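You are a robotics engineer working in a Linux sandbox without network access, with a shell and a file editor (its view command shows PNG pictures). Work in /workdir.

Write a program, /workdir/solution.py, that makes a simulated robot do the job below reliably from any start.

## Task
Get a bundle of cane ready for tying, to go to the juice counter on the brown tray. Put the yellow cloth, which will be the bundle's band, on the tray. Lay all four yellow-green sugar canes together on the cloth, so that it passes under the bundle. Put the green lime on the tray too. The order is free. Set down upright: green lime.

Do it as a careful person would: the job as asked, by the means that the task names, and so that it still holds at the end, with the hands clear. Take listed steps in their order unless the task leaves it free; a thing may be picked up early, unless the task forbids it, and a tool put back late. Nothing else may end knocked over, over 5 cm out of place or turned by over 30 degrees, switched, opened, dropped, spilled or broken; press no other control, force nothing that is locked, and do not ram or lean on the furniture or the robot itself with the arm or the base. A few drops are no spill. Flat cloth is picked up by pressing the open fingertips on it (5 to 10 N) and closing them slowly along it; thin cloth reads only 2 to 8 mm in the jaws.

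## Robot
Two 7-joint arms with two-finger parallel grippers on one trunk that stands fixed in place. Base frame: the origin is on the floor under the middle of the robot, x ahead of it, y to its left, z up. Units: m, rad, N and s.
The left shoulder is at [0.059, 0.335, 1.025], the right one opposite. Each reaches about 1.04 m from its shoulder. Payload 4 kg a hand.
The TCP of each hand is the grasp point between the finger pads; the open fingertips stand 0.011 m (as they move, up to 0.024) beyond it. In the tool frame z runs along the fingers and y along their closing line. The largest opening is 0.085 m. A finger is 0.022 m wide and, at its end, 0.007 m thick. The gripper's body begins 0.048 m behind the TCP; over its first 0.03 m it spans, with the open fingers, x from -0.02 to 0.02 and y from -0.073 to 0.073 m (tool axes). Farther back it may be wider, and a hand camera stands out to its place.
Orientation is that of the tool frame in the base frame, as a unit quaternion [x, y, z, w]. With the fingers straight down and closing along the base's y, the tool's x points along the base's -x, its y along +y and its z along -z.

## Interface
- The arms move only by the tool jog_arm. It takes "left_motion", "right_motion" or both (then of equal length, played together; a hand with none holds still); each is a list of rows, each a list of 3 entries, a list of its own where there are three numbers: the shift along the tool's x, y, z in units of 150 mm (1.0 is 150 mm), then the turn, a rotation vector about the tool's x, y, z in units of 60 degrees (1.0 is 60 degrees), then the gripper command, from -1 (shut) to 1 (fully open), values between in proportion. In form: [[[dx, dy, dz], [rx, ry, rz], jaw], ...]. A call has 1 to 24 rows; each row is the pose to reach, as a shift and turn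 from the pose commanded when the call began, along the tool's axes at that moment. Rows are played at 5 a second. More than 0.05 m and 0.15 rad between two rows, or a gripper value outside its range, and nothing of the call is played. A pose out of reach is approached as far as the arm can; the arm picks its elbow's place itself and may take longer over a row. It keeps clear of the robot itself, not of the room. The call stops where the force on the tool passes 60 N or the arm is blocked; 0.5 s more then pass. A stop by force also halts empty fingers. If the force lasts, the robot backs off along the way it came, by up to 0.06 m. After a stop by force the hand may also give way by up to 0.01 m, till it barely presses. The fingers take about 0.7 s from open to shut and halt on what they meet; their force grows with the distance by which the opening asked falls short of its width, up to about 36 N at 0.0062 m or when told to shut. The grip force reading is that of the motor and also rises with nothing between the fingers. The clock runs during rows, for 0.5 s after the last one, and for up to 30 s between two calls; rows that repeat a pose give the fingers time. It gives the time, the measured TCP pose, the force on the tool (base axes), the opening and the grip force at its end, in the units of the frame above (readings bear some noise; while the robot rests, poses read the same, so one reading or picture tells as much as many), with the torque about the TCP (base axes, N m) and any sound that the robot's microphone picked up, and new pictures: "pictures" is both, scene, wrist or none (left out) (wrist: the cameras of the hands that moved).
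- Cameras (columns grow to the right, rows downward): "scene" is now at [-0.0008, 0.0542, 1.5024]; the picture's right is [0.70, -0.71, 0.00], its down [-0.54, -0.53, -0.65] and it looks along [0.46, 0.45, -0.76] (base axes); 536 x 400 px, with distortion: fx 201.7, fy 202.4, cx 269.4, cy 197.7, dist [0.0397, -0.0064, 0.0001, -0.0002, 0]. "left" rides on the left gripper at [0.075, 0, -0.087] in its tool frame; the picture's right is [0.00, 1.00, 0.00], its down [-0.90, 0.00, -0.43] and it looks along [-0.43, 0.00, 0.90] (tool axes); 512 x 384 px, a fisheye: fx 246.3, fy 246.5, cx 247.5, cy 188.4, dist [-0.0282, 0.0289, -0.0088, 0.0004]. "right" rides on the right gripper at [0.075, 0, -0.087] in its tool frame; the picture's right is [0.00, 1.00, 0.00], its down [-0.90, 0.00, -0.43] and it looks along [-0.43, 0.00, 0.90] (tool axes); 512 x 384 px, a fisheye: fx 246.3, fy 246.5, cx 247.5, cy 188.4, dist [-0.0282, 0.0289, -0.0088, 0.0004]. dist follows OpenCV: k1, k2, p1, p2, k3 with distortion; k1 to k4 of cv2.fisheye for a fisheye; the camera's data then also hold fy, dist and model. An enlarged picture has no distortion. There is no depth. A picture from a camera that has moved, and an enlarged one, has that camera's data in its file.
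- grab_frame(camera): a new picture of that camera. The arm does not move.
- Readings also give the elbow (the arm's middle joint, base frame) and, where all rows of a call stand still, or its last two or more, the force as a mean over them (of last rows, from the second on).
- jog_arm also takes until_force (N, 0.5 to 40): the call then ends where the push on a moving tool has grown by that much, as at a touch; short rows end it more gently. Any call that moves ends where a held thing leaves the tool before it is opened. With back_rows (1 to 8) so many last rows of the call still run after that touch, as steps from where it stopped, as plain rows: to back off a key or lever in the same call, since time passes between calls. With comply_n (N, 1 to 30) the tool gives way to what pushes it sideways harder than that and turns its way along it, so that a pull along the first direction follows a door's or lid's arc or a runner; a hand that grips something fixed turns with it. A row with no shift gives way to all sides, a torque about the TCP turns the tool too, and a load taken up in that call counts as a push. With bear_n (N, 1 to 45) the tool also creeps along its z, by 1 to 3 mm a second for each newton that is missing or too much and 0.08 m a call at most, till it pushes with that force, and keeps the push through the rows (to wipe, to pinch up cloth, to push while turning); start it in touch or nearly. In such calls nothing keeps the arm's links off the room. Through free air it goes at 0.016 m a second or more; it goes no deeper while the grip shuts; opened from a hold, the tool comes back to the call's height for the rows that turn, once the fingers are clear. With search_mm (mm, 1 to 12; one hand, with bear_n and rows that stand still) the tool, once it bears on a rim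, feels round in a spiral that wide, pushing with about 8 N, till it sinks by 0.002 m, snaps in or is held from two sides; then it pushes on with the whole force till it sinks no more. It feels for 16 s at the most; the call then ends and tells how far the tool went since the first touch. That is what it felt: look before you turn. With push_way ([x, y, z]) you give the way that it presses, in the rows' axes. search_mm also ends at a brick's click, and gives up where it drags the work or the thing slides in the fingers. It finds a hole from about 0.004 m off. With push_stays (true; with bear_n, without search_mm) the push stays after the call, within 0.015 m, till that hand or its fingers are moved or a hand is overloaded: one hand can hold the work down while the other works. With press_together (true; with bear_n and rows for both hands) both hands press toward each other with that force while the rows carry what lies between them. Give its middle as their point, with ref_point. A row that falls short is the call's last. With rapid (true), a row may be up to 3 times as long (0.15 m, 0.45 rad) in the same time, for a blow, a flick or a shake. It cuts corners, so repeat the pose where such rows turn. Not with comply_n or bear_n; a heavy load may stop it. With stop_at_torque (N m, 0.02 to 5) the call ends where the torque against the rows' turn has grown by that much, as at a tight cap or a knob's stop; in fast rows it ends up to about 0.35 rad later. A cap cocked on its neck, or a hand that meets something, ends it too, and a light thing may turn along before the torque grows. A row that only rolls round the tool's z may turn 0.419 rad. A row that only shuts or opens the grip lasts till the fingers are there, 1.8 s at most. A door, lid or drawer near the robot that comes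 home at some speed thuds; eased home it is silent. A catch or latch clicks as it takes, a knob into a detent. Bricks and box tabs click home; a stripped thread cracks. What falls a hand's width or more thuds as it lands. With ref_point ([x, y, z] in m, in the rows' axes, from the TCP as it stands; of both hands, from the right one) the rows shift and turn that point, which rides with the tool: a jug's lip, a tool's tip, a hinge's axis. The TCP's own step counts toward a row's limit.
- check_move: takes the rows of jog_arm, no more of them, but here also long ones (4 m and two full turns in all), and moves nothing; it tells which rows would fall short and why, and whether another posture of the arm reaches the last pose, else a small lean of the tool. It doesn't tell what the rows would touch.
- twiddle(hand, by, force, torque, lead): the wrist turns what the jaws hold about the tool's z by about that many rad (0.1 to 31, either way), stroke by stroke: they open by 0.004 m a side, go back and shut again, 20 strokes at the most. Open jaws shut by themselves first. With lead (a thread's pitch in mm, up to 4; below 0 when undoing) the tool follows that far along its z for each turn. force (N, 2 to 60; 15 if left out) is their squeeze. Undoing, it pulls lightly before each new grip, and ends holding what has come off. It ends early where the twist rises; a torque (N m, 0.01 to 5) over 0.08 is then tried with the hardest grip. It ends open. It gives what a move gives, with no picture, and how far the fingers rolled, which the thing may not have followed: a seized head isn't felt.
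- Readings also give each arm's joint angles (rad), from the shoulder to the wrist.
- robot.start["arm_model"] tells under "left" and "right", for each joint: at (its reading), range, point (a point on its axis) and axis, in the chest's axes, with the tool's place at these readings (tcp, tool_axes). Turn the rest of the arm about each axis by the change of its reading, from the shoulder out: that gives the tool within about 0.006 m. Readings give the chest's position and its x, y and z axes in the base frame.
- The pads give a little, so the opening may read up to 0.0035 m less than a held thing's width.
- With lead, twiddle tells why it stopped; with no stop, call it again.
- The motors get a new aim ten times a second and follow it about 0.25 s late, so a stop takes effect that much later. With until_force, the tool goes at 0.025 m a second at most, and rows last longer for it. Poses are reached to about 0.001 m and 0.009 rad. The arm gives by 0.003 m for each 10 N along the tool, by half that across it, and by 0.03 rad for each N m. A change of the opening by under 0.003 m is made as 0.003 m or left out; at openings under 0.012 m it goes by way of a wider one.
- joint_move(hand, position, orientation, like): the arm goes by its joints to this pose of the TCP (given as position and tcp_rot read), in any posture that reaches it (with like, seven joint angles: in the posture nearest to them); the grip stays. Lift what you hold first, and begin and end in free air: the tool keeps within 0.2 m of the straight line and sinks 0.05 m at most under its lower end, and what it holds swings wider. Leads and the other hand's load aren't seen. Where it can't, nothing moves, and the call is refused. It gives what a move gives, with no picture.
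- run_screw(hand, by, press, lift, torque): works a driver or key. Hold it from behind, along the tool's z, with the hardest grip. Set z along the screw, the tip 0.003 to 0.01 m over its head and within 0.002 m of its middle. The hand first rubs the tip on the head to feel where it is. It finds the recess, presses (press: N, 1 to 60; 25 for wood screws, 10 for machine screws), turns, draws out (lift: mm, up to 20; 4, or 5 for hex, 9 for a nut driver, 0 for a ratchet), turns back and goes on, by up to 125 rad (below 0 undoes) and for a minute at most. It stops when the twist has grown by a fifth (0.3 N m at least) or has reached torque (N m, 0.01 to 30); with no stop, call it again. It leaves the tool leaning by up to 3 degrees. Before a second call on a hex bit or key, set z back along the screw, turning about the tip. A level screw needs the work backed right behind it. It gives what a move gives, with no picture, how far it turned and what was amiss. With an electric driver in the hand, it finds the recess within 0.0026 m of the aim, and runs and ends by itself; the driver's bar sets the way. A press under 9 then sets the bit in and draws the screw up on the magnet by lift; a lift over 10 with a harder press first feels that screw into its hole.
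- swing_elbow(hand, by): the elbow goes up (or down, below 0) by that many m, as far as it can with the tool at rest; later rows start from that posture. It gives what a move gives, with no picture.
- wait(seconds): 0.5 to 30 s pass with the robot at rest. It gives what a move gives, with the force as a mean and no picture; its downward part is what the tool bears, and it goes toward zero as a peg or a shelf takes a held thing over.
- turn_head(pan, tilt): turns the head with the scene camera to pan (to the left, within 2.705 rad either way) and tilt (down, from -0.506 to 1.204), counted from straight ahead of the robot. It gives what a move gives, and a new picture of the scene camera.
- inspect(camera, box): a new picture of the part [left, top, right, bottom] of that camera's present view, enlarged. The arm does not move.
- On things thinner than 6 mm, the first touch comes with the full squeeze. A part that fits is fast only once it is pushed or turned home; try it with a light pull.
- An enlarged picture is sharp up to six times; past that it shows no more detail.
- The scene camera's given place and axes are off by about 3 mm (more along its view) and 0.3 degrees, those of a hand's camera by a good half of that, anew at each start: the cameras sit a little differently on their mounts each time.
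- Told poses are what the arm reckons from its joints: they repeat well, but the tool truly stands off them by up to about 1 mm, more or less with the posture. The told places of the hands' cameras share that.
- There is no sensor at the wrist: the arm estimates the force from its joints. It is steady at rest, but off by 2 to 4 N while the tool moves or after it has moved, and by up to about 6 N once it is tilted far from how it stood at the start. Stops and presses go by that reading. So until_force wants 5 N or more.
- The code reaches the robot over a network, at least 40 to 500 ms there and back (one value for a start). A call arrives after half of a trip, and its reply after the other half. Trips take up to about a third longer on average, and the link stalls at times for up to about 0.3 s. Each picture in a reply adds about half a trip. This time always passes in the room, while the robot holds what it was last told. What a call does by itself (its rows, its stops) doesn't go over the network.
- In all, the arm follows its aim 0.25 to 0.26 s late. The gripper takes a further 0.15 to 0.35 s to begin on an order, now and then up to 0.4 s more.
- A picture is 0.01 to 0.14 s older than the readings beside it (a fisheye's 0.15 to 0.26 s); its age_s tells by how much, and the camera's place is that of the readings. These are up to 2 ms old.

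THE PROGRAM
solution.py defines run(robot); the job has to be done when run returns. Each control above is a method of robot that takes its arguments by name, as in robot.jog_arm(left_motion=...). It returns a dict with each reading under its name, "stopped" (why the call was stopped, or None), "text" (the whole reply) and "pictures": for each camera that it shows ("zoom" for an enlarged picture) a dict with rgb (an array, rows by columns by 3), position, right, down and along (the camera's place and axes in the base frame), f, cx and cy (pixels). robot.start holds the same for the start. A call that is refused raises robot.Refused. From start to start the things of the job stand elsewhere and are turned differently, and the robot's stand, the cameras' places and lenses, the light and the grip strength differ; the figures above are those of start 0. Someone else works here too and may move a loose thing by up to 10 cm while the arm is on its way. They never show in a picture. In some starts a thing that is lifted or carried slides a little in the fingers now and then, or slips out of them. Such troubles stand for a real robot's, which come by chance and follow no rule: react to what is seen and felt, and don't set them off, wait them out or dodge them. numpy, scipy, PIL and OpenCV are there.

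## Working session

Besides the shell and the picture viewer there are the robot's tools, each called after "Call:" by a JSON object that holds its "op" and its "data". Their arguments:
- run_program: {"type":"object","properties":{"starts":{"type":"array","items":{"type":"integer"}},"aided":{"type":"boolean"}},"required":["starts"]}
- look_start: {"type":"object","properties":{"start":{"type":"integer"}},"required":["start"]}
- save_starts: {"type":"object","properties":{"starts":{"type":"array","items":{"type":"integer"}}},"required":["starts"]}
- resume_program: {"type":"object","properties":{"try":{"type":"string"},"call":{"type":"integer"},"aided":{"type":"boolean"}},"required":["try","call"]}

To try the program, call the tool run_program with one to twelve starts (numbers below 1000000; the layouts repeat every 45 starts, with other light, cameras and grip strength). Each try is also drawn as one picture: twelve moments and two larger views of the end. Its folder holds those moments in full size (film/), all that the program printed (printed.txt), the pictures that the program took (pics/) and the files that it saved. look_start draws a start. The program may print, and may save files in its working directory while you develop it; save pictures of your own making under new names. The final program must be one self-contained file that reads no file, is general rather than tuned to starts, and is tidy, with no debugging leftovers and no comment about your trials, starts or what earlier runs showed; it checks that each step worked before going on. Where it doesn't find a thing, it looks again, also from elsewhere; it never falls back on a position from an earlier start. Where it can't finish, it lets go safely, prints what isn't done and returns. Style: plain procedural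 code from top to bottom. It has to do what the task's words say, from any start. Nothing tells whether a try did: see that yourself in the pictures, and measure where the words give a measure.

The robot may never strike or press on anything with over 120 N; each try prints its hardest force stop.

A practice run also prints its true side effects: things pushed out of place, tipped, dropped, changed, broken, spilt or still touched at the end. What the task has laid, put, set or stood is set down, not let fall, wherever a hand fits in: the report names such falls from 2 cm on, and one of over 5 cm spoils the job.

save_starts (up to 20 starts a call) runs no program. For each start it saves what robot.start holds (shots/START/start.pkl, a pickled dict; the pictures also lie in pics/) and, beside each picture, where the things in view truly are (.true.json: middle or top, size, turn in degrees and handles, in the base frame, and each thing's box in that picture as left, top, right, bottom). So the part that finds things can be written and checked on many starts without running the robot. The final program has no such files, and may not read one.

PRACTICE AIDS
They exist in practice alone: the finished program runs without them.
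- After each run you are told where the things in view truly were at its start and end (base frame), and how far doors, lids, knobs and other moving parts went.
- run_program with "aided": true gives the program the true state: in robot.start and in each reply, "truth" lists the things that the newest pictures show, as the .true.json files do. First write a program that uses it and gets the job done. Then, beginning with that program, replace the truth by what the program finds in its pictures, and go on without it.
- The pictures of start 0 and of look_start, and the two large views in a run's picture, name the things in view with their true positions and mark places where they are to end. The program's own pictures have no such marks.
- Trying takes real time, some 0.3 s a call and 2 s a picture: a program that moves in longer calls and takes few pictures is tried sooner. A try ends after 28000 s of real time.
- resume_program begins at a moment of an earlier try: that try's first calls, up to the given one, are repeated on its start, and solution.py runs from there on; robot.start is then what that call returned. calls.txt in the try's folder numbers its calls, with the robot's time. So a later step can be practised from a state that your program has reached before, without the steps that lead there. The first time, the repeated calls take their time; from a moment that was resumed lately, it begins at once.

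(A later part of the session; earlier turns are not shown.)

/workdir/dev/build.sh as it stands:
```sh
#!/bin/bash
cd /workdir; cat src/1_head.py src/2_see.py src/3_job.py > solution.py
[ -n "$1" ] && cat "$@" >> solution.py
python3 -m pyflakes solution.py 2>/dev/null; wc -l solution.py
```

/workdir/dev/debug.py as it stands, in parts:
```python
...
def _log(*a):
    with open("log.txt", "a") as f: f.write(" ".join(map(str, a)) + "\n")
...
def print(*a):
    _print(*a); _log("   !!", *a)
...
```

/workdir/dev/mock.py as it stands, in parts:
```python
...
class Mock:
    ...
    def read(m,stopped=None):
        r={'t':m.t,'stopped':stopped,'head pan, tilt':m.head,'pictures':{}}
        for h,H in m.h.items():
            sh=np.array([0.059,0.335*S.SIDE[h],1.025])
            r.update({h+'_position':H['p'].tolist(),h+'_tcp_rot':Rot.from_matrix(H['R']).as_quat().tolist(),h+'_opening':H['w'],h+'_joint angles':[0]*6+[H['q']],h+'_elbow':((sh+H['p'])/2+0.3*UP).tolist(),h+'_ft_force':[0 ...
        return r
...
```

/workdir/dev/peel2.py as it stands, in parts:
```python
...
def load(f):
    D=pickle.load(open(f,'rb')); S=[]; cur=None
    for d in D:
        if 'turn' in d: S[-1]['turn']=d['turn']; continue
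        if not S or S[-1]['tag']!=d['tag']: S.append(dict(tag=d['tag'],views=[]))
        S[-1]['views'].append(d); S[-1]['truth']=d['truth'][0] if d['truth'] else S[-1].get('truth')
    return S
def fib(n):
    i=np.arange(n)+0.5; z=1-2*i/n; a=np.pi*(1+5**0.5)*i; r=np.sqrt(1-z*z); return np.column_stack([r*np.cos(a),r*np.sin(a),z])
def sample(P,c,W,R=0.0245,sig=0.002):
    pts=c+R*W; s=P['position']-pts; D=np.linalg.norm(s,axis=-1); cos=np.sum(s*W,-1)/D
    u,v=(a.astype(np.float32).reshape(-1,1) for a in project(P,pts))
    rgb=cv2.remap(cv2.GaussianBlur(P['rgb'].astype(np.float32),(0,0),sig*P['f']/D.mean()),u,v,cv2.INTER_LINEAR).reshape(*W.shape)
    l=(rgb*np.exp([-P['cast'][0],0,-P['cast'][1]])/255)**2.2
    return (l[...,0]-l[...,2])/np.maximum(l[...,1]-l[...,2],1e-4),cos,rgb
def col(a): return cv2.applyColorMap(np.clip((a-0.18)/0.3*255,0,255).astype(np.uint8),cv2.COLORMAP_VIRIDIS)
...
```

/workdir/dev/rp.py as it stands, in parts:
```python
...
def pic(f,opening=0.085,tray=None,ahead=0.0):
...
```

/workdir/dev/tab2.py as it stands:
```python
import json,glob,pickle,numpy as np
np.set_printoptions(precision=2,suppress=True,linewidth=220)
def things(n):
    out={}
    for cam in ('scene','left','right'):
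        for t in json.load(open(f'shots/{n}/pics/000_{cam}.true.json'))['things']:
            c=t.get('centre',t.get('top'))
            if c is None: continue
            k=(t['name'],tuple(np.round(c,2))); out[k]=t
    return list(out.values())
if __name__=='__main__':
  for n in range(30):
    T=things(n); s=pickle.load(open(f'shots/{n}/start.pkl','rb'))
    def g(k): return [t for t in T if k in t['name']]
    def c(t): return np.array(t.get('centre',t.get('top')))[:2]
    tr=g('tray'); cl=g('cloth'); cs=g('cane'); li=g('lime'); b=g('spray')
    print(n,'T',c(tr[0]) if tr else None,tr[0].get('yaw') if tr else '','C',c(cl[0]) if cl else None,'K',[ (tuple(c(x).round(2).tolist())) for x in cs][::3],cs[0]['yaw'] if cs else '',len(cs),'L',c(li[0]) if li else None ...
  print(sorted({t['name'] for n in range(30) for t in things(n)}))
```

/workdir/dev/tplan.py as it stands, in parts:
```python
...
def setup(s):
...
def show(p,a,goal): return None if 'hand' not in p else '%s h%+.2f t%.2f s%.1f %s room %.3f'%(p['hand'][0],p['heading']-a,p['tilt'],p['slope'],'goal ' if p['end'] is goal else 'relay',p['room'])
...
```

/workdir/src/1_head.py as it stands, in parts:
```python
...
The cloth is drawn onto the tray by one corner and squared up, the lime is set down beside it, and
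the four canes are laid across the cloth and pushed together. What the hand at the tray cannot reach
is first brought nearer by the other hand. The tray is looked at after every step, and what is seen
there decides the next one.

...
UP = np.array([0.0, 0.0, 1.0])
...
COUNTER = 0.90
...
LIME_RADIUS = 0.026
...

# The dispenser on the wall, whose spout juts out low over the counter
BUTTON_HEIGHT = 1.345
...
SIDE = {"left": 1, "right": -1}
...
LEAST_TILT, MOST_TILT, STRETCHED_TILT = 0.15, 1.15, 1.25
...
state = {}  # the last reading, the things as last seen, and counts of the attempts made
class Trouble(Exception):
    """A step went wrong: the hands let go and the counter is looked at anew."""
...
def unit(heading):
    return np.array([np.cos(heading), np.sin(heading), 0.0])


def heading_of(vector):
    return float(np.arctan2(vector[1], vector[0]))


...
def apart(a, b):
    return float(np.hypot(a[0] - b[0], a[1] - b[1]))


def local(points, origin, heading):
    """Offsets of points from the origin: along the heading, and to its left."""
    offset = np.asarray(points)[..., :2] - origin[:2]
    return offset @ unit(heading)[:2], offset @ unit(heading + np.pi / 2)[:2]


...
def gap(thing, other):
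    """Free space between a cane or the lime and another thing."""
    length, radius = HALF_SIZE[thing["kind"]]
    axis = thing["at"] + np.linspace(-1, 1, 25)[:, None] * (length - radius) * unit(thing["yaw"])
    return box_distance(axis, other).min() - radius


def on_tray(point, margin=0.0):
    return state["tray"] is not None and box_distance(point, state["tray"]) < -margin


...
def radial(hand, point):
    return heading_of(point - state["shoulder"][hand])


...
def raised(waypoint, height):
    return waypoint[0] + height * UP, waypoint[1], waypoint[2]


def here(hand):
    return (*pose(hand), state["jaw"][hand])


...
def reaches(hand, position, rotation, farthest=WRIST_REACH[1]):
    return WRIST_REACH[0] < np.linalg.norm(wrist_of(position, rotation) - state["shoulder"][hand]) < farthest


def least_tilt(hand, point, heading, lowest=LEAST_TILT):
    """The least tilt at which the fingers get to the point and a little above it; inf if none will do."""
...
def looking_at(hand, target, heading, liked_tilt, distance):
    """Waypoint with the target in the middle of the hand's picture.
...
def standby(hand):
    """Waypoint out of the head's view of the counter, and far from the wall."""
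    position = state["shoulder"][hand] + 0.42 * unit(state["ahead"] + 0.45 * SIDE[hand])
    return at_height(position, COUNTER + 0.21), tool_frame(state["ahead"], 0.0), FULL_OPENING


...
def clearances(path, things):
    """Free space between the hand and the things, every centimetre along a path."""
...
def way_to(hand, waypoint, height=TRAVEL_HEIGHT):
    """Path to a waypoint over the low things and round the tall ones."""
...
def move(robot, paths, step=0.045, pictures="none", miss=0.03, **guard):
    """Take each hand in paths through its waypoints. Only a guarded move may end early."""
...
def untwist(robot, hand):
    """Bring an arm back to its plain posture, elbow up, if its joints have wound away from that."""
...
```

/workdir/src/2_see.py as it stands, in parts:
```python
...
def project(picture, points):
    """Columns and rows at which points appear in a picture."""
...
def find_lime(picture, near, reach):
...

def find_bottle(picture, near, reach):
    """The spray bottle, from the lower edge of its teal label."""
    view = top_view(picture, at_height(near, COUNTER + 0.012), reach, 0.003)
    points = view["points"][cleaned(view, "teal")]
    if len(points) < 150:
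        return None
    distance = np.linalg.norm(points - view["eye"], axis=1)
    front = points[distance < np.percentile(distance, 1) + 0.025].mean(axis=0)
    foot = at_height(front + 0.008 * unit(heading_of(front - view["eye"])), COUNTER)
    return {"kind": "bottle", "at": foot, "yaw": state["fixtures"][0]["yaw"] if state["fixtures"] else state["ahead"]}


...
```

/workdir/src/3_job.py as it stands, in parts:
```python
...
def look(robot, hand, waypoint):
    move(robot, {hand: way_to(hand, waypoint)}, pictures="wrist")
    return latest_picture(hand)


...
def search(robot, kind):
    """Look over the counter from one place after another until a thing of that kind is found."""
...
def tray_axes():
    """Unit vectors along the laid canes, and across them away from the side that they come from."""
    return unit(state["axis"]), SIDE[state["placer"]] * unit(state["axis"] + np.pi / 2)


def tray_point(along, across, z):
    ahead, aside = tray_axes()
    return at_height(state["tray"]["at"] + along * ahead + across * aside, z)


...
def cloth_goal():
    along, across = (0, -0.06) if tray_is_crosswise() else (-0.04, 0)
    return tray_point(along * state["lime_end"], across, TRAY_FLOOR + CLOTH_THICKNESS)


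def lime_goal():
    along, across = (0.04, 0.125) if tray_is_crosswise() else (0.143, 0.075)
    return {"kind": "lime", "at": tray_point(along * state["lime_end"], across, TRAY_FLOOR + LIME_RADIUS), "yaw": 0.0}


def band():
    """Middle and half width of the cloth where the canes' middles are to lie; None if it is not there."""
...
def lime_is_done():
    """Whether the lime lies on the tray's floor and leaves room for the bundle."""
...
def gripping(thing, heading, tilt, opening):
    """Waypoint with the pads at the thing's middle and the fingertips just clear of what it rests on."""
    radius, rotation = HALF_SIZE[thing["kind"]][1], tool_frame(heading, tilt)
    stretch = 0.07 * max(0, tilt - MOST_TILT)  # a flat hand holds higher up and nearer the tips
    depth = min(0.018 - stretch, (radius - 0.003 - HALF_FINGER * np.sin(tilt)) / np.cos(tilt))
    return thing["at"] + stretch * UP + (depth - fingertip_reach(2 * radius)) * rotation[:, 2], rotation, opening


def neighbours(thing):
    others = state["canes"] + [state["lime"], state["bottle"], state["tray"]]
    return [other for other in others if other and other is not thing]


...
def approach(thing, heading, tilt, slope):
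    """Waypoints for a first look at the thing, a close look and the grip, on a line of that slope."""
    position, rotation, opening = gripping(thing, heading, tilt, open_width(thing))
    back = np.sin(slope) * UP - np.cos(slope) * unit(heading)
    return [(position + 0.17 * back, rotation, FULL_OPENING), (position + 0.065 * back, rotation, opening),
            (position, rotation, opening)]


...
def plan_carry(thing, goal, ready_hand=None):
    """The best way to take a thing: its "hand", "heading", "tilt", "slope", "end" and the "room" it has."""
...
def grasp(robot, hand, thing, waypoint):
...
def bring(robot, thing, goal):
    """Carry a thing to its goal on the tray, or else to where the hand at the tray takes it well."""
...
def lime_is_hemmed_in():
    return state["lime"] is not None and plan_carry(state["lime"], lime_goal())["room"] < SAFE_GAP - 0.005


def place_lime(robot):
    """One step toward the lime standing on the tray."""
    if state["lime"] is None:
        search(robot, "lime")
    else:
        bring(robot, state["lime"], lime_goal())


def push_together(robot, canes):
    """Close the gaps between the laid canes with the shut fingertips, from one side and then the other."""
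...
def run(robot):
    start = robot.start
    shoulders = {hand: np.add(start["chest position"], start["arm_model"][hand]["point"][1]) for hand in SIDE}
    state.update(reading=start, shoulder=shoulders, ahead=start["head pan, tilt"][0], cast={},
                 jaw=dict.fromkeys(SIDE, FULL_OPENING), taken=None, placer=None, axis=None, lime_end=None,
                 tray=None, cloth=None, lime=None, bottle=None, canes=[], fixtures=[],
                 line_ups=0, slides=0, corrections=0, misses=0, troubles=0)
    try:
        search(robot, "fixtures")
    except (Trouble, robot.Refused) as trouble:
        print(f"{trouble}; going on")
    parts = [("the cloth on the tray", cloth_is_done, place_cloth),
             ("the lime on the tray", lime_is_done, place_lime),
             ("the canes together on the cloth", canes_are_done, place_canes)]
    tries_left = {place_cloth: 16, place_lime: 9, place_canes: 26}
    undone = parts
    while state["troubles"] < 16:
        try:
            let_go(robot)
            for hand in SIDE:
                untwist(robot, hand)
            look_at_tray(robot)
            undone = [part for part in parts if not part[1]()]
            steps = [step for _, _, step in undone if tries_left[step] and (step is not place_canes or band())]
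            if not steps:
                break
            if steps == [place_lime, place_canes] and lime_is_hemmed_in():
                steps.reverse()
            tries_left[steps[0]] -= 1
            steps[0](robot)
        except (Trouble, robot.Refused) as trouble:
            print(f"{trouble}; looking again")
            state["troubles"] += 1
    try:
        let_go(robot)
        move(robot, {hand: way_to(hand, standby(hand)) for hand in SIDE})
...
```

View /tmp/m.png

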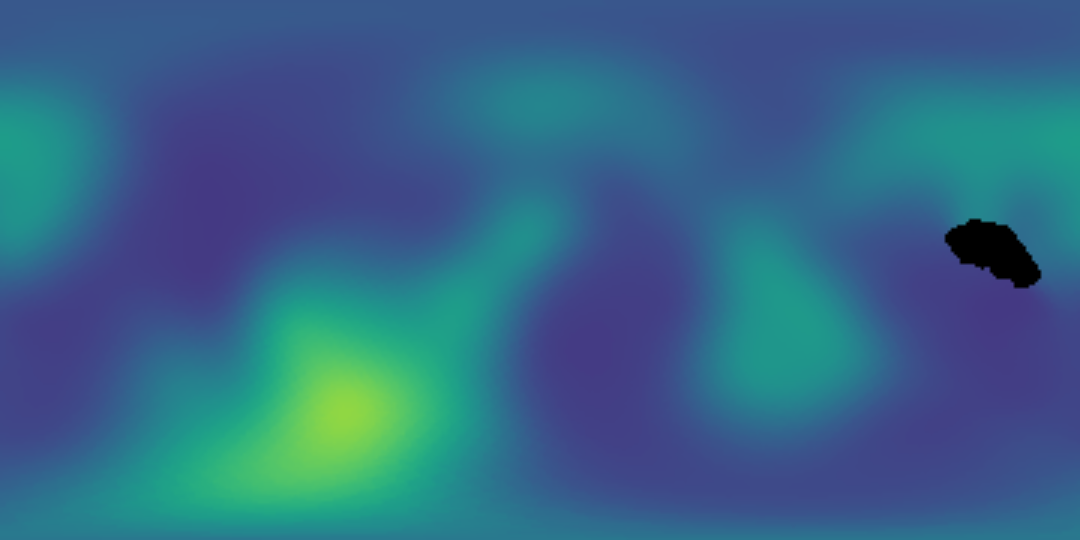

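```bash
cd /workdir && cat > dev/peel4.py <<'E'
import sys,time,glob,re; sys.path.insert(0,'dev')
from peel2 import *
from scipy.ndimage import map_coordinates
G,M,d,RS=pickle.load(open('/tmp/map.pkl','rb'))
def table(G,M,d):
    lon,lat=np.meshgrid(np.radians(np.arange(-172.5,180,15)),np.radians(np.arange(82.5,-90,-15)))
    N=np.dstack([np.cos(lat)*np.cos(lon),np.cos(lat)*np.sin(lon),np.sin(lat)])
    K=np.exp((N@G.T-1)/0.07**2)*np.minimum(d,0.3); return np.clip(np.round(((K@M)/K.sum(-1)-0.22)/0.022),0,9).astype(int)
TAB=table(G,M,d)
RR=Rotation.random(24000,random_state=0).as_matrix().astype(np.float32)
W=fib(300); W=W[W[:,2]>-0.2].astype(np.float32)
B=W@RR
EXP=0.22+0.022*cv2.remap(np.pad(TAB,1,'wrap')[1:-1].astype(np.float32),(np.arctan2(B[...,1],B[...,0])/np.pi*12+12.5).astype(np.float32),(np.arccos(np.clip(B[...,2],-1,1))/np.pi*12-0.5).astype(np.float32),cv2.INTER_LINEAR,borderMode=cv2.BORDER_REPLICATE)
LEAN=np.degrees(np.arccos(RR[:,2,2]))
def est(views,mode,c0=0.5):
    num=den=0
    for P,c in views:
        val,cos,_=sample(P,c,W.astype(float),sig=0.003); w=np.clip(cos-c0,0,0.3); num=num+w*val; den=den+w
    ok=den>0.01; v=num[ok]/den[ok]; w=np.minimum(den[ok],0.3); w/=w.sum(); E=EXP[:,ok]
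    if mode=='corr':
        Ec=E-(E@w)[:,None]; vc=v-v@w; c=1-(Ec@(w*vc))/np.sqrt((Ec**2@w)*(vc**2@w))
    elif mode=='off':
        e=E-v; c=np.sqrt(e**2@w-0.8*(e@w)**2)
    k=c.argmin(); far=RR[:,:,2]@RR[k,:,2]<np.cos(np.radians(35))
    return RR[k],c[k],c[far].min()/c[k]
if __name__=='__main__':
    for r in TAB: print(''.join(map(str,r)))
    S=load('runs/034_start184/data.pkl')+load('/tmp/d033.pkl')
    for mode in ('corr','off'):
        for sel in ((2,),(0,),(0,1),(0,1,2)):
            out=[]
            for s,R in zip(S,RS):
                Re,c,m=est([(s['views'][i]['pic'],s['views'][i]['lime']['at']) for i in sel],mode)
                out.append((np.degrees(np.arccos(np.clip(Re[:,2]@R[:,2],-1,1))),c,m))
            o=np.array(out); print(mode,sel,'err med %.0f max %.0f n>20 %d | cost med %.3f max %.3f | margin min %.2f med %.2f'%(np.median(o[:,0]),o[:,0].max(),(o[:,0]>20).sum(),np.median(o[:,1]),o[:,1].max(),o[:,2].min(),np.median(o[:,2])))
    V=[]
    for dd in sorted(glob.glob('runs/029_*')+glob.glob('runs/020_*')+glob.glob('runs/023_*')):
        T=[(np.array(eval(m[0])),float(m[1]),float(m[2])) for m in re.findall(r'L(\[[^\]]*\]) y(\S+) t(\S+)',open(dd+'/log.txt').read())]
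        done={}
        for f in sorted(glob.glob(dd+'/pics/*_left.png')+glob.glob(dd+'/pics/*_right.png')):
            j=json.load(open(f[:-4]+'.json')); e=np.array(j['position'])
            for k,(c,y,t) in enumerate(T):
                D=np.linalg.norm(c-e)
                if c[2]>0.94 or D>0.42 or (c-e)@np.array(j['along'])/D<0.7 or done.get(k,0)>=2: continue
                P=pic(f,tray={'kind':'tray','at':c,'yaw':0} if c[2]>0.9265 else None)
                L=find_lime(P,c,0.03)
                if not L or apart(L['at'],c)>0.012 or L['shown']<0.9: continue
                done[k]=done.get(k,0)+1
                V.append(dict(f=f,P={k:v for k,v in P.items() if k not in('smooth',)},c=L['at'],t=t,D=D,tray=c[2]>0.9265,y=y))
    pickle.dump(V,open('/tmp/single.pkl','wb'))
    for mode in ('corr','off'):
        for tray in (False,True):
            o=[]
            for v in V:
                if v['tray']!=tray: continue
                Re,c,m=est([(v['P'],v['c'])],mode); o.append((abs(np.degrees(np.arccos(Re[2,2]))-v['t']),c,m))
            o=np.array(o); print(mode,'tray',tray,len(o),'err med %.0f max %.0f n>25 %d | cost med %.3f max %.3f | margin min %.2f med %.2f'%(np.median(o[:,0]),o[:,0].max(),(o[:,0]>25).sum(),np.median(o[:,1]),o[:,1].max(),o[:,2].min(),np.median(o[:,2])))
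E
time python3 dev/peel4.py
```

```text
222222222222222222222222
332221112233332212222333
542111112234443222244555
653111111223333222345555
542101111124322233333444
421111222245311244221234
211112554553111255421112
111224777652111355531111
112345898752111355431111
113467899753111233211111
234578887643211111111122
445556655544332222222233
corr (2,) err med 5 max 90 n>20 2 | cost med 0.035 max 0.118 | margin min 1.04 med 2.14
corr (0,) err med 6 max 153 n>20 3 | cost med 0.043 max 0.160 | margin min 1.02 med 1.70
corr (0, 1) err med 6 max 14 n>20 0 | cost med 0.034 max 0.156 | margin min 1.12 med 2.65
corr (0, 1, 2) err med 5 max 14 n>20 0 | cost med 0.035 max 0.183 | margin min 1.20 med 3.17
off (2,) err med 6 max 95 n>20 1 | cost med 0.010 max 0.020 | margin min 1.00 med 1.52
off (0,) err med 6 max 140 n>20 2 | cost med 0.010 max 0.021 | margin min 1.02 med 1.44
off (0, 1) err med 6 max 14 n>20 0 | cost med 0.010 max 0.025 | margin min 1.08 med 1.70
off (0, 1, 2) err med 5 max 14 n>20 0 | cost med 0.010 max 0.025 | margin min 1.07 med 1.80
corr tray False 95 err med 9 max 158 n>25 29 | cost med 0.091 max 0.231 | margin min 1.01 med 1.29
corr tray True 35 err med 112 max 146 n>25 29 | cost med 0.140 max 0.208 | margin min 1.00 med 1.22
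off tray False 95 err med 9 max 96 n>25 18 | cost med 0.013 max 0.024 | margin min 1.00 med 1.17
off tray True 35 err med 109 max 146 n>25 31 | cost med 0.021 max 0.032 | margin min 1.00 med 1.10
real	0m46.099s
user	1m15.748s
sys	0m1.392s
```

```bash
cd /workdir && cat > dev/peel5.py <<'E'
import sys; sys.path.insert(0,'dev')
from peel2 import *
from scipy.spatial import cKDTree
G,M,d,RS=pickle.load(open('/tmp/map.pkl','rb')); T=cKDTree(G)
V=pickle.load(open('/tmp/single.pkl','rb')); W=fib(3000)
np.set_printoptions(precision=3,suppress=True,linewidth=200)
for tray in (False,True):
  for lo,hi in ((0,0.2),(0.2,0.3),(0.3,0.45)):
    R=[]
    for v in V:
        if v['tray']!=tray or v['t']>3 or not lo<v['D']<hi: continue
        val,cos,_=sample(v['P'],v['c'],W,sig=0.002); m=M[T.query(W@Rotation.from_euler('z',v['y'],degrees=True).as_matrix())[1]]
        e=val-m; e-=np.median(e[cos>0.85]); s=v['P']['position']-v['c']; s/=np.linalg.norm(s); rz=2*cos*W[:,2]-s[2]
        R.append(np.column_stack([e,cos,rz]))
    if not R: continue
    print('tray',tray,lo,hi,len(R)); R=np.vstack(R)
    for a,b in ((-1,-0.4),(-0.4,-0.1),(-0.1,0.2),(0.2,0.6),(0.6,1)):
        print('  rz',a,b,np.array([np.median(R[(R[:,1]>c)&(R[:,1]<c+0.1)&(R[:,2]>a)&(R[:,2]<b),0]) if ((R[:,1]>c)&(R[:,1]<c+0.1)&(R[:,2]>a)&(R[:,2]<b)).sum()>20 else np.nan for c in np.arange(0.3,1,0.1)]))
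E
python3 dev/peel5.py 2>&1 | grep -v Warn
```

```text
tray False 0 0.2 23
  rz -1 -0.4 [ 0.046  0.03   0.015 -0.002    nan    nan    nan]
  rz -0.4 -0.1 [0.016 0.017 0.016 0.011 0.001   nan   nan]
  rz -0.1 0.2 [   nan  0.002 -0.002  0.008  0.008  0.001    nan]
  rz 0.2 0.6 [   nan    nan -0.006 -0.006  0.003  0.002  0.002]
  rz 0.6 1 [   nan    nan    nan    nan -0.006 -0.002 -0.   ]
tray False 0.2 0.3 41
  rz -1 -0.4 [ 0.035  0.021  0.008 -0.002 -0.008 -0.014    nan]
  rz -0.4 -0.1 [ 0.02   0.007  0.007  0.003 -0.003 -0.006 -0.013]
  rz -0.1 0.2 [ 0.019  0.007 -0.004 -0.     0.002 -0.001 -0.004]
  rz 0.2 0.6 [ 0.02   0.007 -0.001 -0.005 -0.002  0.001  0.003]
  rz 0.6 1 [   nan    nan  0.008 -0.003 -0.004 -0.004  0.   ]
tray False 0.3 0.45 27
  rz -1 -0.4 [0.033 0.022 0.014 0.012 0.013 0.008   nan]
  rz -0.4 -0.1 [ 0.003  0.008 -0.    -0.001  0.005  0.009    nan]
  rz -0.1 0.2 [-0.002 -0.01  -0.007 -0.007 -0.003  0.004  0.004]
  rz 0.2 0.6 [ 0.022  0.015 -0.012 -0.013 -0.008 -0.002  0.003]
  rz 0.6 1 [   nan    nan    nan -0.009 -0.015 -0.012 -0.002]
tray True 0.2 0.3 2
  rz -1 -0.4 [0.161 0.117 0.101 0.085 0.071   nan   nan]
  rz -0.4 -0.1 [0.114 0.059 0.029 0.037 0.051 0.039   nan]
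  rz -0.1 0.2 [  nan 0.044 0.013 0.005 0.011 0.024   nan]
  rz 0.2 0.6 [   nan    nan  0.009 -0.006 -0.01  -0.003  0.012]
  rz 0.6 1 [   nan    nan    nan    nan -0.014 -0.015 -0.007]
tray True 0.3 0.45 29
  rz -1 -0.4 [0.16  0.1   0.068 0.054 0.055   nan   nan]
  rz -0.4 -0.1 [0.14  0.084 0.038 0.026 0.035 0.034   nan]
  rz -0.1 0.2 [  nan 0.07  0.036 0.013 0.015 0.022   nan]
  rz 0.2 0.6 [  nan   nan 0.027 0.014 0.004 0.004 0.008]
  rz 0.6 1 [   nan    nan    nan    nan  0.006 -0.001 -0.004]
```

```bash
cd /workdir && cat > dev/peel6.py <<'E'
import sys; sys.path.insert(0,'dev')
from peel2 import *
G,M,d,RS=pickle.load(open('/tmp/map.pkl','rb'))
S=load('runs/034_start184/data.pkl')+load('/tmp/d033.pkl')
lon,lat=np.meshgrid(np.radians(np.arange(-180,180,2.0)),np.radians(np.arange(89,-90,-2.0)))
N=np.dstack([np.cos(lat)*np.cos(lon),np.cos(lat)*np.sin(lon),np.sin(lat)]).reshape(-1,3)
num=den=0
for s,R in zip(S,RS):
    if s['tag']=='tray': continue
    for v in s['views']:
        val,cos,_=sample(v['pic'],v['lime']['at'],N@R.T,sig=0.0006); w=np.clip(cos-0.5,0,0.5)**2; num=num+w*np.clip(val,0,0.7); den=den+w
m=(num/(den+1e-9)).reshape(lon.shape)
cv2.imwrite('/tmp/m.png',np.vstack([cv2.resize(col(m),None,fx=6,fy=4),cv2.resize(col(0.33+4*(m-cv2.GaussianBlur(m,(0,0),5))),None,fx=6,fy=4)]))
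E
python3 dev/peel6.py
```

```text
(no output)
```

View /tmp/m.png

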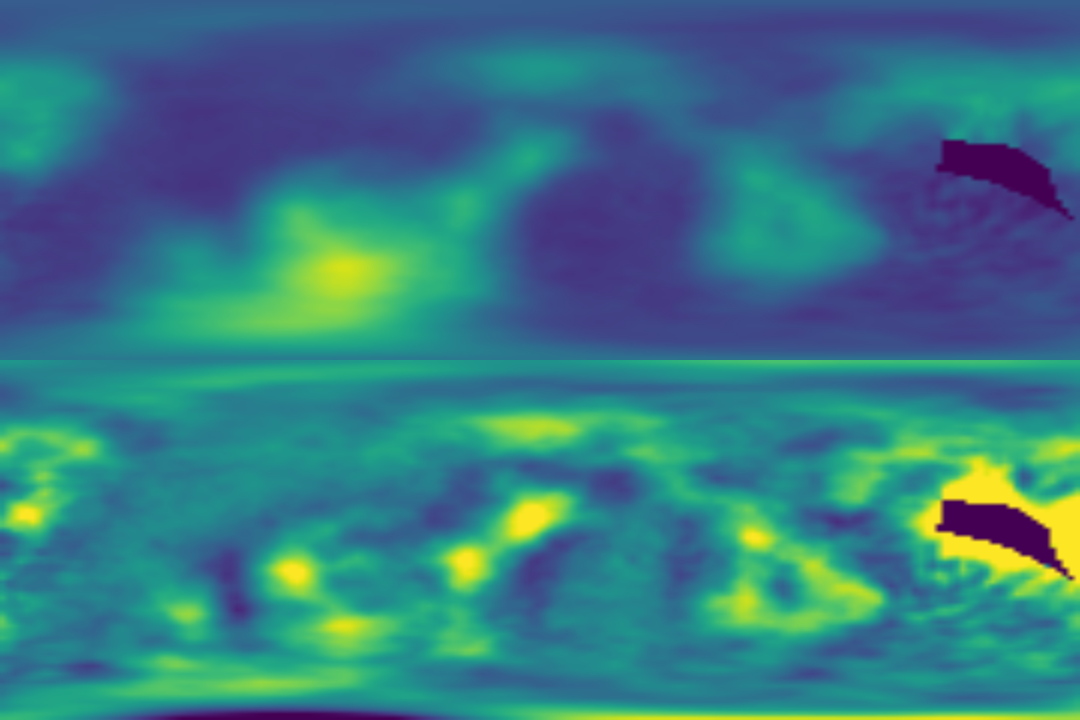

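```bash
cd /workdir && python3 - <<'E'
p='src/1_head.py'; s=open(p).read()
s=s.replace('''# The dispenser on the wall''','''# How yellow the upright lime's peel is, from 0 to 9: rings from top to bottom, each from -x round by -y
PEEL = np.array([list(ring) for ring in """
    222222222222222222222222 332221112233332212222333 542111112234443222244555 653111111223333222345555
    542101111124322233333444 421111222245311244221234 211112554553111255421112 111224777652111355531111
    112345898752111355431111 113467899753111233211111 234578887643211111111122 445556655544332222222233
    """.split()], np.float32)
LYING_LEAN = 1.33  # at which a tipped lime rests on its side
MOST_LEAN = 0.4  # from which it falls back onto its base

# The dispenser on the wall''')
s=s.replace('''the four canes are laid across the cloth and pushed together. What the hand at the tray cannot reach
is first brought nearer by the other hand. The tray is looked at after every step, and what is seen
there decides the next one.''','''the four canes are laid across the cloth and pushed together. What the hand at the tray cannot reach
is first brought nearer by the other hand. The tray is looked at after every step, and what is seen
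there decides the next one. Last, the patches on the lime's peel show whether it has to be stood up.''')
open(p,'w').write(s)

p='src/2_see.py'; s=open(p).read()
s=s.replace('''def find_bottle(''','''def peel_tones(picture, lime, directions):
    """How yellow the peel looks in those directions from the lime's middle, and how far each can be trusted."""
    points = lime["at"] + (LIME_RADIUS - 0.0015) * directions
    sight = picture["position"] - points
    facing = np.sum(sight * directions, axis=1) / np.linalg.norm(sight, axis=1)
    columns, rows = (pixels[None].astype(np.float32) for pixels in project(picture, points))
    rgb = cv2.remap(cv2.GaussianBlur(picture["smooth"], (0, 0), 3), columns, rows, cv2.INTER_LINEAR)[0]
    red, green, blue = (rgb * np.exp([-picture["cast"][0], 0, -picture["cast"][1]])).T ** 2.2
    return (red - blue) / np.maximum(green - blue, 1), np.clip(facing - 0.5, 0, 0.3)  # less blue is less gloss


def lime_top(views):
    """The way that the lime's top points: that of the turn which best matches its peel to the views."""
    directions = Rotation.random(500, 0).apply(UP)
    tones, trust = np.array([peel_tones(picture, lime, directions) for picture, lime in views]).transpose(1, 0, 2)
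    seen = trust.sum(axis=0) > 0.01
    tones, weights = np.average(tones[:, seen], 0, trust[:, seen]), np.minimum(trust.sum(axis=0)[seen], 0.3)
    turns = Rotation.random(24000, 1).as_matrix()
    x, y, z = (directions[seen] @ turns).astype(np.float32).transpose(2, 0, 1)
    cell = np.pi / len(PEEL)
    expected = cv2.remap(np.hstack([PEEL, PEEL]), (np.arctan2(-y, -x) / cell - 0.5) % PEEL.shape[1],
                         np.arctan2(np.hypot(x, y), z) / cell - 0.5, cv2.INTER_LINEAR, borderMode=cv2.BORDER_REPLICATE)
    expected -= np.average(expected, 1, weights)[:, None]
    return turns[np.argmax(expected @ (weights * tones) / np.sqrt(expected ** 2 @ weights)), :, 2]


def find_bottle(''')
open(p,'w').write(s)

p='src/3_job.py'; s=open(p).read()
s=s.replace('''    else:
        bring(robot, state["lime"], lime_goal())

''','''    else:
        state["upright"] = False
        bring(robot, state["lime"], lime_goal())


def lime_lean(robot, hand):
    """By how much the lime leans and toward which heading, from three close views of its peel."""
    views, at = [], state["lime"]["at"]
    for turn, tilt in ((0.7, 1.0), (-0.7, 1.0), (0, 0.3)):
        picture = look(robot, hand, looking_at(hand, at, radial(hand, at) + turn, tilt, 0.22))
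        views.append((picture, found_again(picture, state["lime"])))
        at = views[0][1]["at"]
        if apart(state["lime"]["at"], at) > 0.01:
            raise Trouble("the lime does not lie still")
    top = lime_top(views)
    return np.arccos(top[2]), heading_of(top)


def turning_place(lime):
    """A hand, and a free place beside the tray where that hand can both point straight down and lie flat."""
    def cost(option):
        hand, place = option
        room = min(gap(place, other) for other in neighbours(lime))
        return abs(apart(place["at"], state["shoulder"][hand]) - 0.6) + 10 * max(0, 0.13 - room)

    points = [tray_point(-0.03, across, COUNTER + LIME_RADIUS) for across in np.arange(-0.6, -0.25, 0.02)]
    return min(((hand, dict(lime, at=point)) for hand in SIDE for point in points), key=cost)


def tilt_lime(robot, hand, place, heading, angle):
    """Grip the lime from straight above and set it down at the place, tilted back from the heading.

    The hand lands sideways to its arm, as in line with it the wrist would flip over.
    """
    def room(landing_heading):
        landing = gripping(place, landing_heading, angle, 0)
        return clearances([landing, raised(landing, 0.1)], state["fixtures"] + neighbours(lime)).min()

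    lime = state["lime"]
    path = approach(lime, heading, 0.0, np.pi / 2)
    move(robot, {hand: way_to(hand, path[1])})
    grasp(robot, hand, lime, path[2])
    carry(robot, hand, lime, place, max(radial(hand, place["at"]) + np.array([1.0, -1.0]), key=room), angle)


def stand_lime(robot):
    """Check that the lime on the tray is upright. If not, take it to the counter and stand it up there.

    From a slight lean it would roll on, so it is first laid on its side and then righted in one move.
    """
    placer = state["placer"]
    state["upright"] = lime_lean(robot, placer)[0] < MOST_LEAN
    if state["upright"]:
        return
    print("the lime lies tipped; standing it up")
    hand, place = turning_place(state["lime"])
    bring(robot, state["lime"], place)
    if apart(state["lime"]["at"], place["at"]) > 0.01:
        return
    move(robot, {placer: way_to(placer, standby(placer))})
    for _ in range(5):
        untwist(robot, hand)
        lean, heading = lime_lean(robot, hand)
        if lean < MOST_LEAN:
            return
        tilt_lime(robot, hand, place, heading, min(lean if lean < LYING_LEAN + 0.3 else lean - LYING_LEAN, MOST_TILT))

''')
s=s.replace('''    """One step toward the lime standing on the tray."""''','''    """One step toward the lime being on the tray."""''')
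s=s.replace('''canes=[], fixtures=[],
''','''canes=[], fixtures=[], upright=False,
''')
s=s.replace('''canes_are_done, place_canes)]
    tries_left = {place_cloth: 16, place_lime: 9, place_canes: 26}''','''canes_are_done, place_canes),
             ("the lime upright", lambda: state["upright"], stand_lime)]
    tries_left = {place_cloth: 16, place_lime: 14, place_canes: 26, stand_lime: 4}''')
s=s.replace('''            steps = [step for _, _, step in undone if tries_left[step] and (step is not place_canes or band())]
''','''            possible = {place_canes: band(), stand_lime: lime_is_done()}
            steps = [step for _, _, step in undone if tries_left[step] and possible.get(step, True)]
''')
s=s.replace('''            if steps == [place_lime, place_canes] and lime_is_hemmed_in():
                steps.reverse()''','''            if steps == [place_lime, place_canes] and lime_is_hemmed_in():
                steps.reverse()''')
open(p,'w').write(s)
E
cat > dev/tip.py <<'E'

# ---- development: tip the lime on its way to the tray, and keep the peel views
import pickle as _pk
_data, _tips = [], [0]
_carry1, _top0, _found1 = carry, lime_top, found_again
def _start():
    return int(_re.search(r"start(\d+)", _os.getcwd()).group(1))
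def carry(robot, hand, thing, end, heading, tilt):
    if thing["kind"] == "lime" and on_tray(end["at"]) and not _tips[0] and _start() % 4 != 3:
        _tips[0] = 1; rng = np.random.default_rng(_start())
        place = dict(end, at=end["at"].copy()); move(robot, {hand: [raised(here(hand), 0.046)]})
        t2 = 0.98 if tilt < 0.62 else max(least_tilt(hand, end["at"], heading), tilt - 0.7)
        if abs(t2 - tilt) < 0.55: t2 = tilt + 0.001
        p, R, o = here(hand)
        roll = Rotation.from_rotvec([0, 0, rng.choice([-1, 1]) * 0.0]).as_matrix()
        _log("   !! INJECTED TIP", round(tilt, 2), round(t2, 2))
        return _carry1(robot, hand, thing, end, heading + rng.choice([-0.5, 0.5]), t2)
    return _carry1(robot, hand, thing, end, heading, tilt)
_truths = []
def found_again(picture, thing):
    _truths[:] = [t for t in state["reading"].get("truth", []) if t["name"] == "green lime"] or _truths
    return _found1(picture, thing)
def lime_top(views):
    top = _top0(views)
    _data.append(dict(views=[({k: v for k, v in p.items() if k not in ("smooth", "hidden")}, l["at"]) for p, l in views], truth=_truths[0] if _truths else None, tray=bool(on_tray(views[0][1]["at"]))))
    _pk.dump(_data, open("peel.pkl", "wb"))
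    print("LEAN %.0f toward %.0f, on tray %s, truly %s" % (np.degrees(np.arccos(top[2])), np.degrees(heading_of(top)), _data[-1]["tray"], _truths and _truths[0]["tilt"]))
    return top
E
sh dev/build.sh; cat > /tmp/t.py <<'E'
import sys,time; sys.path.insert(0,'/workdir/dev')
from peel2 import *
G,M,d,RS=pickle.load(open('/tmp/map.pkl','rb'))
S=load('runs/034_start184/data.pkl')+load('/tmp/d033.pkl'); o=[]
for s,R in zip(S,RS):
    for v in s['views']: v['pic']['smooth']=cv2.GaussianBlur(v['pic']['rgb'].astype(np.float32),(0,0),0.6)
    t=time.time(); top=lime_top([(v['pic'],v['lime']) for v in s['views']]); o.append(round(np.degrees(np.arccos(top@R[:,2]))))
print(o,time.time()-t)
E
python3 /tmp/t.py; ls shots | tr '\n' ' '; cat dev/tplan.py | head -40
```

```text
1372 solution.py
[1, 10, 4, 4, 3, 5, 4, 8, 0, 3, 9, 9, 7, 1, 3, 11, 4, 6, 7, 4, 6, 4, 3, 1, 3, 1, 7, 4] 0.11348772048950195
0 1 10 11 12 13 14 15 16 17 18 19 2 20 21 22 23 24 25 26 27 28 29 3 4 5 6 7 8 9 import sys,pickle,time; sys.path.insert(0,'/workdir/dev')
from tab2 import *
exec(open('solution.py').read())
def setup(s):
    T=things(s); st=pickle.load(open(f'shots/{s}/start.pkl','rb'))
    cl=[t for t in T if 'cloth' in t['name']][0]['centre']; ca=[t for t in T if 'cane' in t['name']]
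    a=np.radians(ca[0]['yaw']+90); a=(a+np.pi/2)%np.pi-np.pi/2
    B=lambda u,v,z=0.9: at_height(np.array(cl)+(u-0.647)*unit(a)+(v+0.002)*unit(a+np.pi/2),z)
    state.clear(); state.update(reading=st,shoulder={h:np.add(st["chest position"], st["arm_model"][h]["point"][1]) for h in SIDE},ahead=st['head pan, tilt'][0],cast={},jaw=dict.fromkeys(SIDE,0.085),placer=None,misses=0,tray=None)
    tr=[t for t in T if 'tray' in t['name']]
    note_tray({'kind':'tray','at':np.array(tr[0].get('centre',tr[0].get('top'))),'yaw':np.radians(tr[0]['yaw']+90)} if tr else {'kind':'tray','at':B(0.62,0.41),'yaw':a})
    state['fixtures']=[{'kind':k,'at':B(1.01+d,-0.2),'yaw':a} for k,d in BEHIND_BUTTON.items()]
    state['bottle']={'kind':'bottle','at':B(0.995,0.05),'yaw':a}
    state['canes']=[{'kind':'cane','at':B(0.75,v,0.9145),'yaw':a} for v in (-0.16,-0.225,-0.29,-0.35)]
    state['lime']={'kind':'lime','at':np.array([t for t in T if 'lime' in t['name']][0]['centre']),'yaw':0.}
    return a,B
def show(p,a,goal): return None if 'hand' not in p else '%s h%+.2f t%.2f s%.1f %s room %.3f'%(p['hand'][0],p['heading']-a,p['tilt'],p['slope'],'goal ' if p['end'] is goal else 'relay',p['room'])
if __name__=='__main__':
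  for s in range(30):
    a,B=setup(s); g=lime_goal(); t=time.time()
    p=plan_carry(state['lime'],g); dt=time.time()-t
    ks=[]; slot={'kind':'cane','at':cloth_goal()+0.0145*UP,'yaw':state['axis']}
    lime=state['lime']; state['lime']=None
    for c in list(state['canes']):
        q=plan_carry(c,slot); ks.append('hand' in q and '%s%.1f/%d'%(q['hand'][0],q['tilt'],q['room']*1000)); state['canes'].remove(c) if False else state['canes'].pop(0)
    state['lime']=lime
    p2=plan_carry(lime,g)
    print(s,show(p,a,g),'|',show(p2,a,g) if show(p2,a,g)!=show(p,a,g) else '',ks,'%.1fs'%dt)
```

```bash
cd /workdir && cat > dev/tturn.py <<'E'
import sys; sys.path.insert(0,'/workdir/dev')
from tplan import *
for s in range(30):
    a,B=setup(s); O=B(0,0)
    state['canes']=[{'kind':'cane','at':cloth_goal()+k*0.029*tray_axes()[1]+0.0145*UP,'yaw':state['axis']} for k in (-1.5,-0.5,0.5,1.5)]
    lime=state['lime']=lime_goal(); hand,place=turning_place(lime); p=plan_carry(lime,place)
    rooms=[]
    for t in (1,-1):
        l=gripping(place,radial(hand,place['at'])+t,1.15,0); rooms.append((round(clearances([l,raised(l,0.1)],state['fixtures']+neighbours(lime)).min(),3),reaches(hand,*l[:2])))
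    looks=[reaches(state['placer'],*looking_at(state['placer'],lime['at'],radial(state['placer'],lime['at'])+t,k,0.22)[:2]) for t,k in ((0.7,1),(-0.7,1),(0,0.3))]
    print(s,state['placer'][0],'skew %.0f'%np.degrees(state['axis']-a),hand,'D %.3f'%apart(place['at'],state['shoulder'][hand]),'uv',np.round(local(place['at'],O,a),2),show(p,a,place),rooms,'limeD %.2f'%apart(lime['at'],state['shoulder'][state['placer']]),all(looks))
E
python3 dev/tturn.py
cat > dev/tip.py <<'E'

# ---- development: tip the lime on purpose, and keep the peel views
import pickle as _pk
_data, _tips, _truths = [], [0], []
_stand0, _top0, _found1 = stand_lime, lime_top, found_again
def stand_lime(robot):
    if _tips[0]:
        return _stand0(robot)
    _tips[0] = 1; rng = np.random.default_rng(int(_re.search(r"start(\d+)", _os.getcwd()).group(1))); placer = state["placer"]
    lime_lean(robot, placer)
    hand, place = turning_place(state["lime"]); bring(robot, state["lime"], place)
    move(robot, {placer: way_to(placer, standby(placer))})
    for _ in range(rng.choice([1, 2, 2])):
        untwist(robot, hand); at = state["lime"]["at"]
        found_again(look(robot, hand, looking_at(hand, at, radial(hand, at), 0.3, 0.22)), state["lime"])
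        tilt_lime(robot, hand, place, rng.uniform(-np.pi, np.pi), rng.choice([0.65, 1.15]))
    print("TIPPED ON PURPOSE")
def found_again(picture, thing):
    _truths[:] = [t for t in state["reading"].get("truth", []) if t["name"] == "green lime"] or _truths
    return _found1(picture, thing)
def lime_top(views):
    top = _top0(views)
    _data.append(dict(views=[({k: v for k, v in p.items() if k not in ("smooth", "hidden")}, l["at"]) for p, l in views], truth=_truths[0] if _truths else None, tray=bool(on_tray(views[0][1]["at"]))))
    _pk.dump(_data, open("peel.pkl", "wb"))
    print("LEAN %.0f toward %.0f, %s, truly %s" % (np.degrees(np.arccos(top[2])), np.degrees(heading_of(top)), "tray" if _data[-1]["tray"] else "counter", _truths and _truths[0]["tilt"]))
    return top
E
sh dev/build.sh dev/debug.py dev/tip.py
```

```text
0 l skew 0 left D 0.575 uv [ 0.63 -0.26] l h+0.87 t0.30 s1.5 goal  room 0.026 [(np.float64(0.217), np.True_), (np.float64(0.128), np.True_)] limeD 0.50 True
1 l skew 0 right D 0.602 uv [ 0.63 -0.2 ] l h+0.88 t0.30 s1.5 goal  room 0.026 [(np.float64(0.17), np.True_), (np.float64(0.166), np.True_)] limeD 0.66 True
2 l skew 2 right D 0.592 uv [0.6  0.05] l h+0.52 t0.42 s1.4 goal  room 0.017 [(np.float64(0.021), np.True_), (np.float64(0.139), np.True_)] limeD 0.76 True
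3 l skew 0 right D 0.622 uv [ 0.63 -0.26] l h+0.89 t0.62 s1.2 goal  room 0.026 [(np.float64(0.194), np.True_), (np.float64(0.169), np.True_)] limeD 0.70 True
4 l skew -0 right D 0.601 uv [ 0.59 -0.05] l h+0.12 t0.30 s1.5 goal  room 0.016 [(np.float64(0.201), np.True_), (np.float64(0.129), np.True_)] limeD 0.71 True
5 l skew -0 right D 0.598 uv [ 0.59 -0.16] l h+0.89 t0.42 s1.4 goal  room 0.026 [(np.float64(0.208), np.True_), (np.float64(0.146), np.True_)] limeD 0.66 True
6 l skew 7 right D 0.642 uv [ 0.7  -0.24] l h+0.95 t0.60 s1.2 goal  room 0.025 [(np.float64(0.128), np.True_), (np.float64(0.127), np.True_)] limeD 0.64 True
7 l skew 2 right D 0.600 uv [ 0.65 -0.15] l h+0.91 t0.42 s1.4 goal  room 0.026 [(np.float64(0.153), np.True_), (np.float64(0.143), np.True_)] limeD 0.65 True
8 l skew 1 right D 0.542 uv [ 0.59 -0.06] l h+0.82 t0.68 s1.2 goal  room 0.024 [(np.float64(0.098), np.True_), (np.float64(0.106), np.True_)] limeD 0.88 True
9 l skew -0 right D 0.599 uv [ 0.63 -0.14] l h+0.80 t0.30 s1.5 goal  room 0.024 [(np.float64(0.165), np.True_), (np.float64(0.135), np.True_)] limeD 0.65 True
10 l skew -2 right D 0.600 uv [ 0.57 -0.02] l h+0.83 t0.30 s1.5 goal  room 0.026 [(np.float64(0.155), np.True_), (np.float64(0.086), np.True_)] limeD 0.61 True
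11 l skew -0 right D 0.630 uv [ 0.63 -0.26] l h+0.86 t0.50 s1.3 goal  room 0.025 [(np.float64(0.192), np.True_), (np.float64(0.185), np.True_)] limeD 0.71 True
12 l skew -0 right D 0.601 uv [ 0.63 -0.2 ] l h+0.87 t0.30 s1.5 goal  room 0.026 [(np.float64(0.17), np.True_), (np.float64(0.167), np.True_)] limeD 0.67 True
13 l skew 1 right D 0.598 uv [ 0.63 -0.18] l h+0.88 t0.30 s1.5 goal  room 0.026 [(np.float64(0.169), np.True_), (np.float64(0.157), np.True_)] limeD 0.65 True
14 l skew 0 right D 0.596 uv [0.59 0.07] l h+0.43 t0.44 s1.4 goal  room 0.018 [(np.float64(0.033), np.True_), (np.float64(0.123), np.True_)] limeD 0.76 True
15 l skew -0 right D 0.599 uv [ 0.63 -0.16] l h+0.80 t0.30 s1.5 goal  room 0.024 [(np.float64(0.166), np.True_), (np.float64(0.139), np.True_)] limeD 0.65 True
16 l skew 0 right D 0.603 uv [ 0.62 -0.11] l h+0.82 t0.30 s1.5 goal  room 0.025 [(np.float64(0.176), np.True_), (np.float64(0.133), np.True_)] limeD 0.64 True
17 l skew 0 right D 0.597 uv [ 0.63 -0.1 ] l h+0.83 t0.30 s1.5 goal  room 0.025 [(np.float64(0.17), np.True_), (np.float64(0.11), np.True_)] limeD 0.64 True
18 l skew -0 right D 0.603 uv [ 0.63 -0.18] l h+0.87 t0.30 s1.5 goal  room 0.026 [(np.float64(0.165), np.True_), (np.float64(0.161), np.True_)] limeD 0.66 True
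19 l skew -0 right D 0.630 uv [ 0.63 -0.26] l h+0.85 t0.52 s1.3 goal  room 0.025 [(np.float64(0.192), np.True_), (np.float64(0.185), np.True_)] limeD 0.71 True
20 l skew -4 left D 0.601 uv [ 0.58 -0.02] l h+0.80 t0.30 s1.5 goal  room 0.026 [(np.float64(0.127), np.True_), (np.float64(0.04), np.True_)] limeD 0.65 True
21 l skew -0 right D 0.600 uv [ 0.63 -0.14] l h+0.80 t0.30 s1.5 goal  room 0.024 [(np.float64(0.165), np.True_), (np.float64(0.136), np.True_)] limeD 0.65 True
22 l skew 3 right D 0.599 uv [ 0.64 -0.2 ] l h+0.95 t0.40 s1.4 goal  room 0.026 [(np.float64(0.162), np.True_), (np.float64(0.152), np.True_)] limeD 0.63 True
23 l skew 0 right D 0.601 uv [ 0.63 -0.14] l h+0.80 t0.30 s1.5 goal  room 0.024 [(np.float64(0.165), np.True_), (np.float64(0.136), np.True_)] limeD 0.65 True
24 l skew -0 right D 0.603 uv [ 0.63 -0.18] l h+0.87 t0.30 s1.5 goal  room 0.026 [(np.float64(0.165), np.True_), (np.float64(0.161), np.True_)] limeD 0.67 True
25 l skew 0 right D 0.634 uv [ 0.63 -0.26] l h+0.86 t0.50 s1.3 goal  room 0.025 [(np.float64(0.192), np.True_), (np.float64(0.184), np.True_)] limeD 0.71 True
26 l skew 0 right D 0.600 uv [ 0.63 -0.14] l h+0.80 t0.30 s1.5 goal  room 0.024 [(np.float64(0.165), np.True_), (np.float64(0.136), np.True_)] limeD 0.65 True
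27 l skew 3 right D 0.607 uv [ 0.67 -0.27] l h+0.88 t0.60 s1.2 goal  room 0.025 [(np.float64(0.168), np.True_), (np.float64(0.153), np.True_)] limeD 0.65 True
28 l skew -0 right D 0.603 uv [ 0.63 -0.1 ] l h+0.82 t0.30 s1.5 goal  room 0.025 [(np.float64(0.17), np.True_), (np.float64(0.109), np.True_)] limeD 0.64 True
29 l skew -9 right D 0.599 uv [ 0.54 -0.03] l h+0.70 t0.30 s1.5 goal  room 0.026 [(np.float64(0.168), np.True_), (np.float64(0.115), np.True_)] limeD 0.66 True
1450 solution.py
```

```bash
cd /workdir && python3 - <<'E'
p='src/3_job.py'; s=open(p).read()
s=s.replace('''    points = [tray_point(-0.03, across, COUNTER + LIME_RADIUS) for across in np.arange(-0.6, -0.25, 0.02)]
''','''    to_wall = state["fixtures"][0]["yaw"] if state["fixtures"] else state["axis"]
    aside = SIDE[state["placer"]] * unit(to_wall + np.pi / 2)
    points = tray_point(-0.025, 0, COUNTER + LIME_RADIUS) - np.arange(0.26, 0.61, 0.02)[:, None] * aside
''')
open(p,'w').write(s)
E
sh dev/build.sh; python3 dev/tturn.py | cut -c1-75 | sed -n '1p;3p;7p;9p;21p;30p'; sh dev/build.sh dev/debug.py dev/tip.py
```

```text
1374 solution.py
0 l skew 0 left D 0.578 uv [ 0.63 -0.26] l h+0.87 t0.30 s1.5 goal  room 0.0
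2 l skew 2 right D 0.608 uv [0.6  0.07] l h+0.52 t0.42 s1.4 goal  room 0.01
6 l skew 7 right D 0.598 uv [ 0.63 -0.14] l h+0.95 t0.30 s1.5 goal  room 0.
8 l skew 1 right D 0.541 uv [ 0.59 -0.06] l h+0.82 t0.68 s1.2 goal  room 0.
20 l skew -4 right D 0.601 uv [ 0.61 -0.14] l h+0.80 t0.30 s1.5 goal  room 
29 l skew -9 right D 0.604 uv [ 0.61 -0.13] l h+0.70 t0.30 s1.5 goal  room 
1452 solution.py
```

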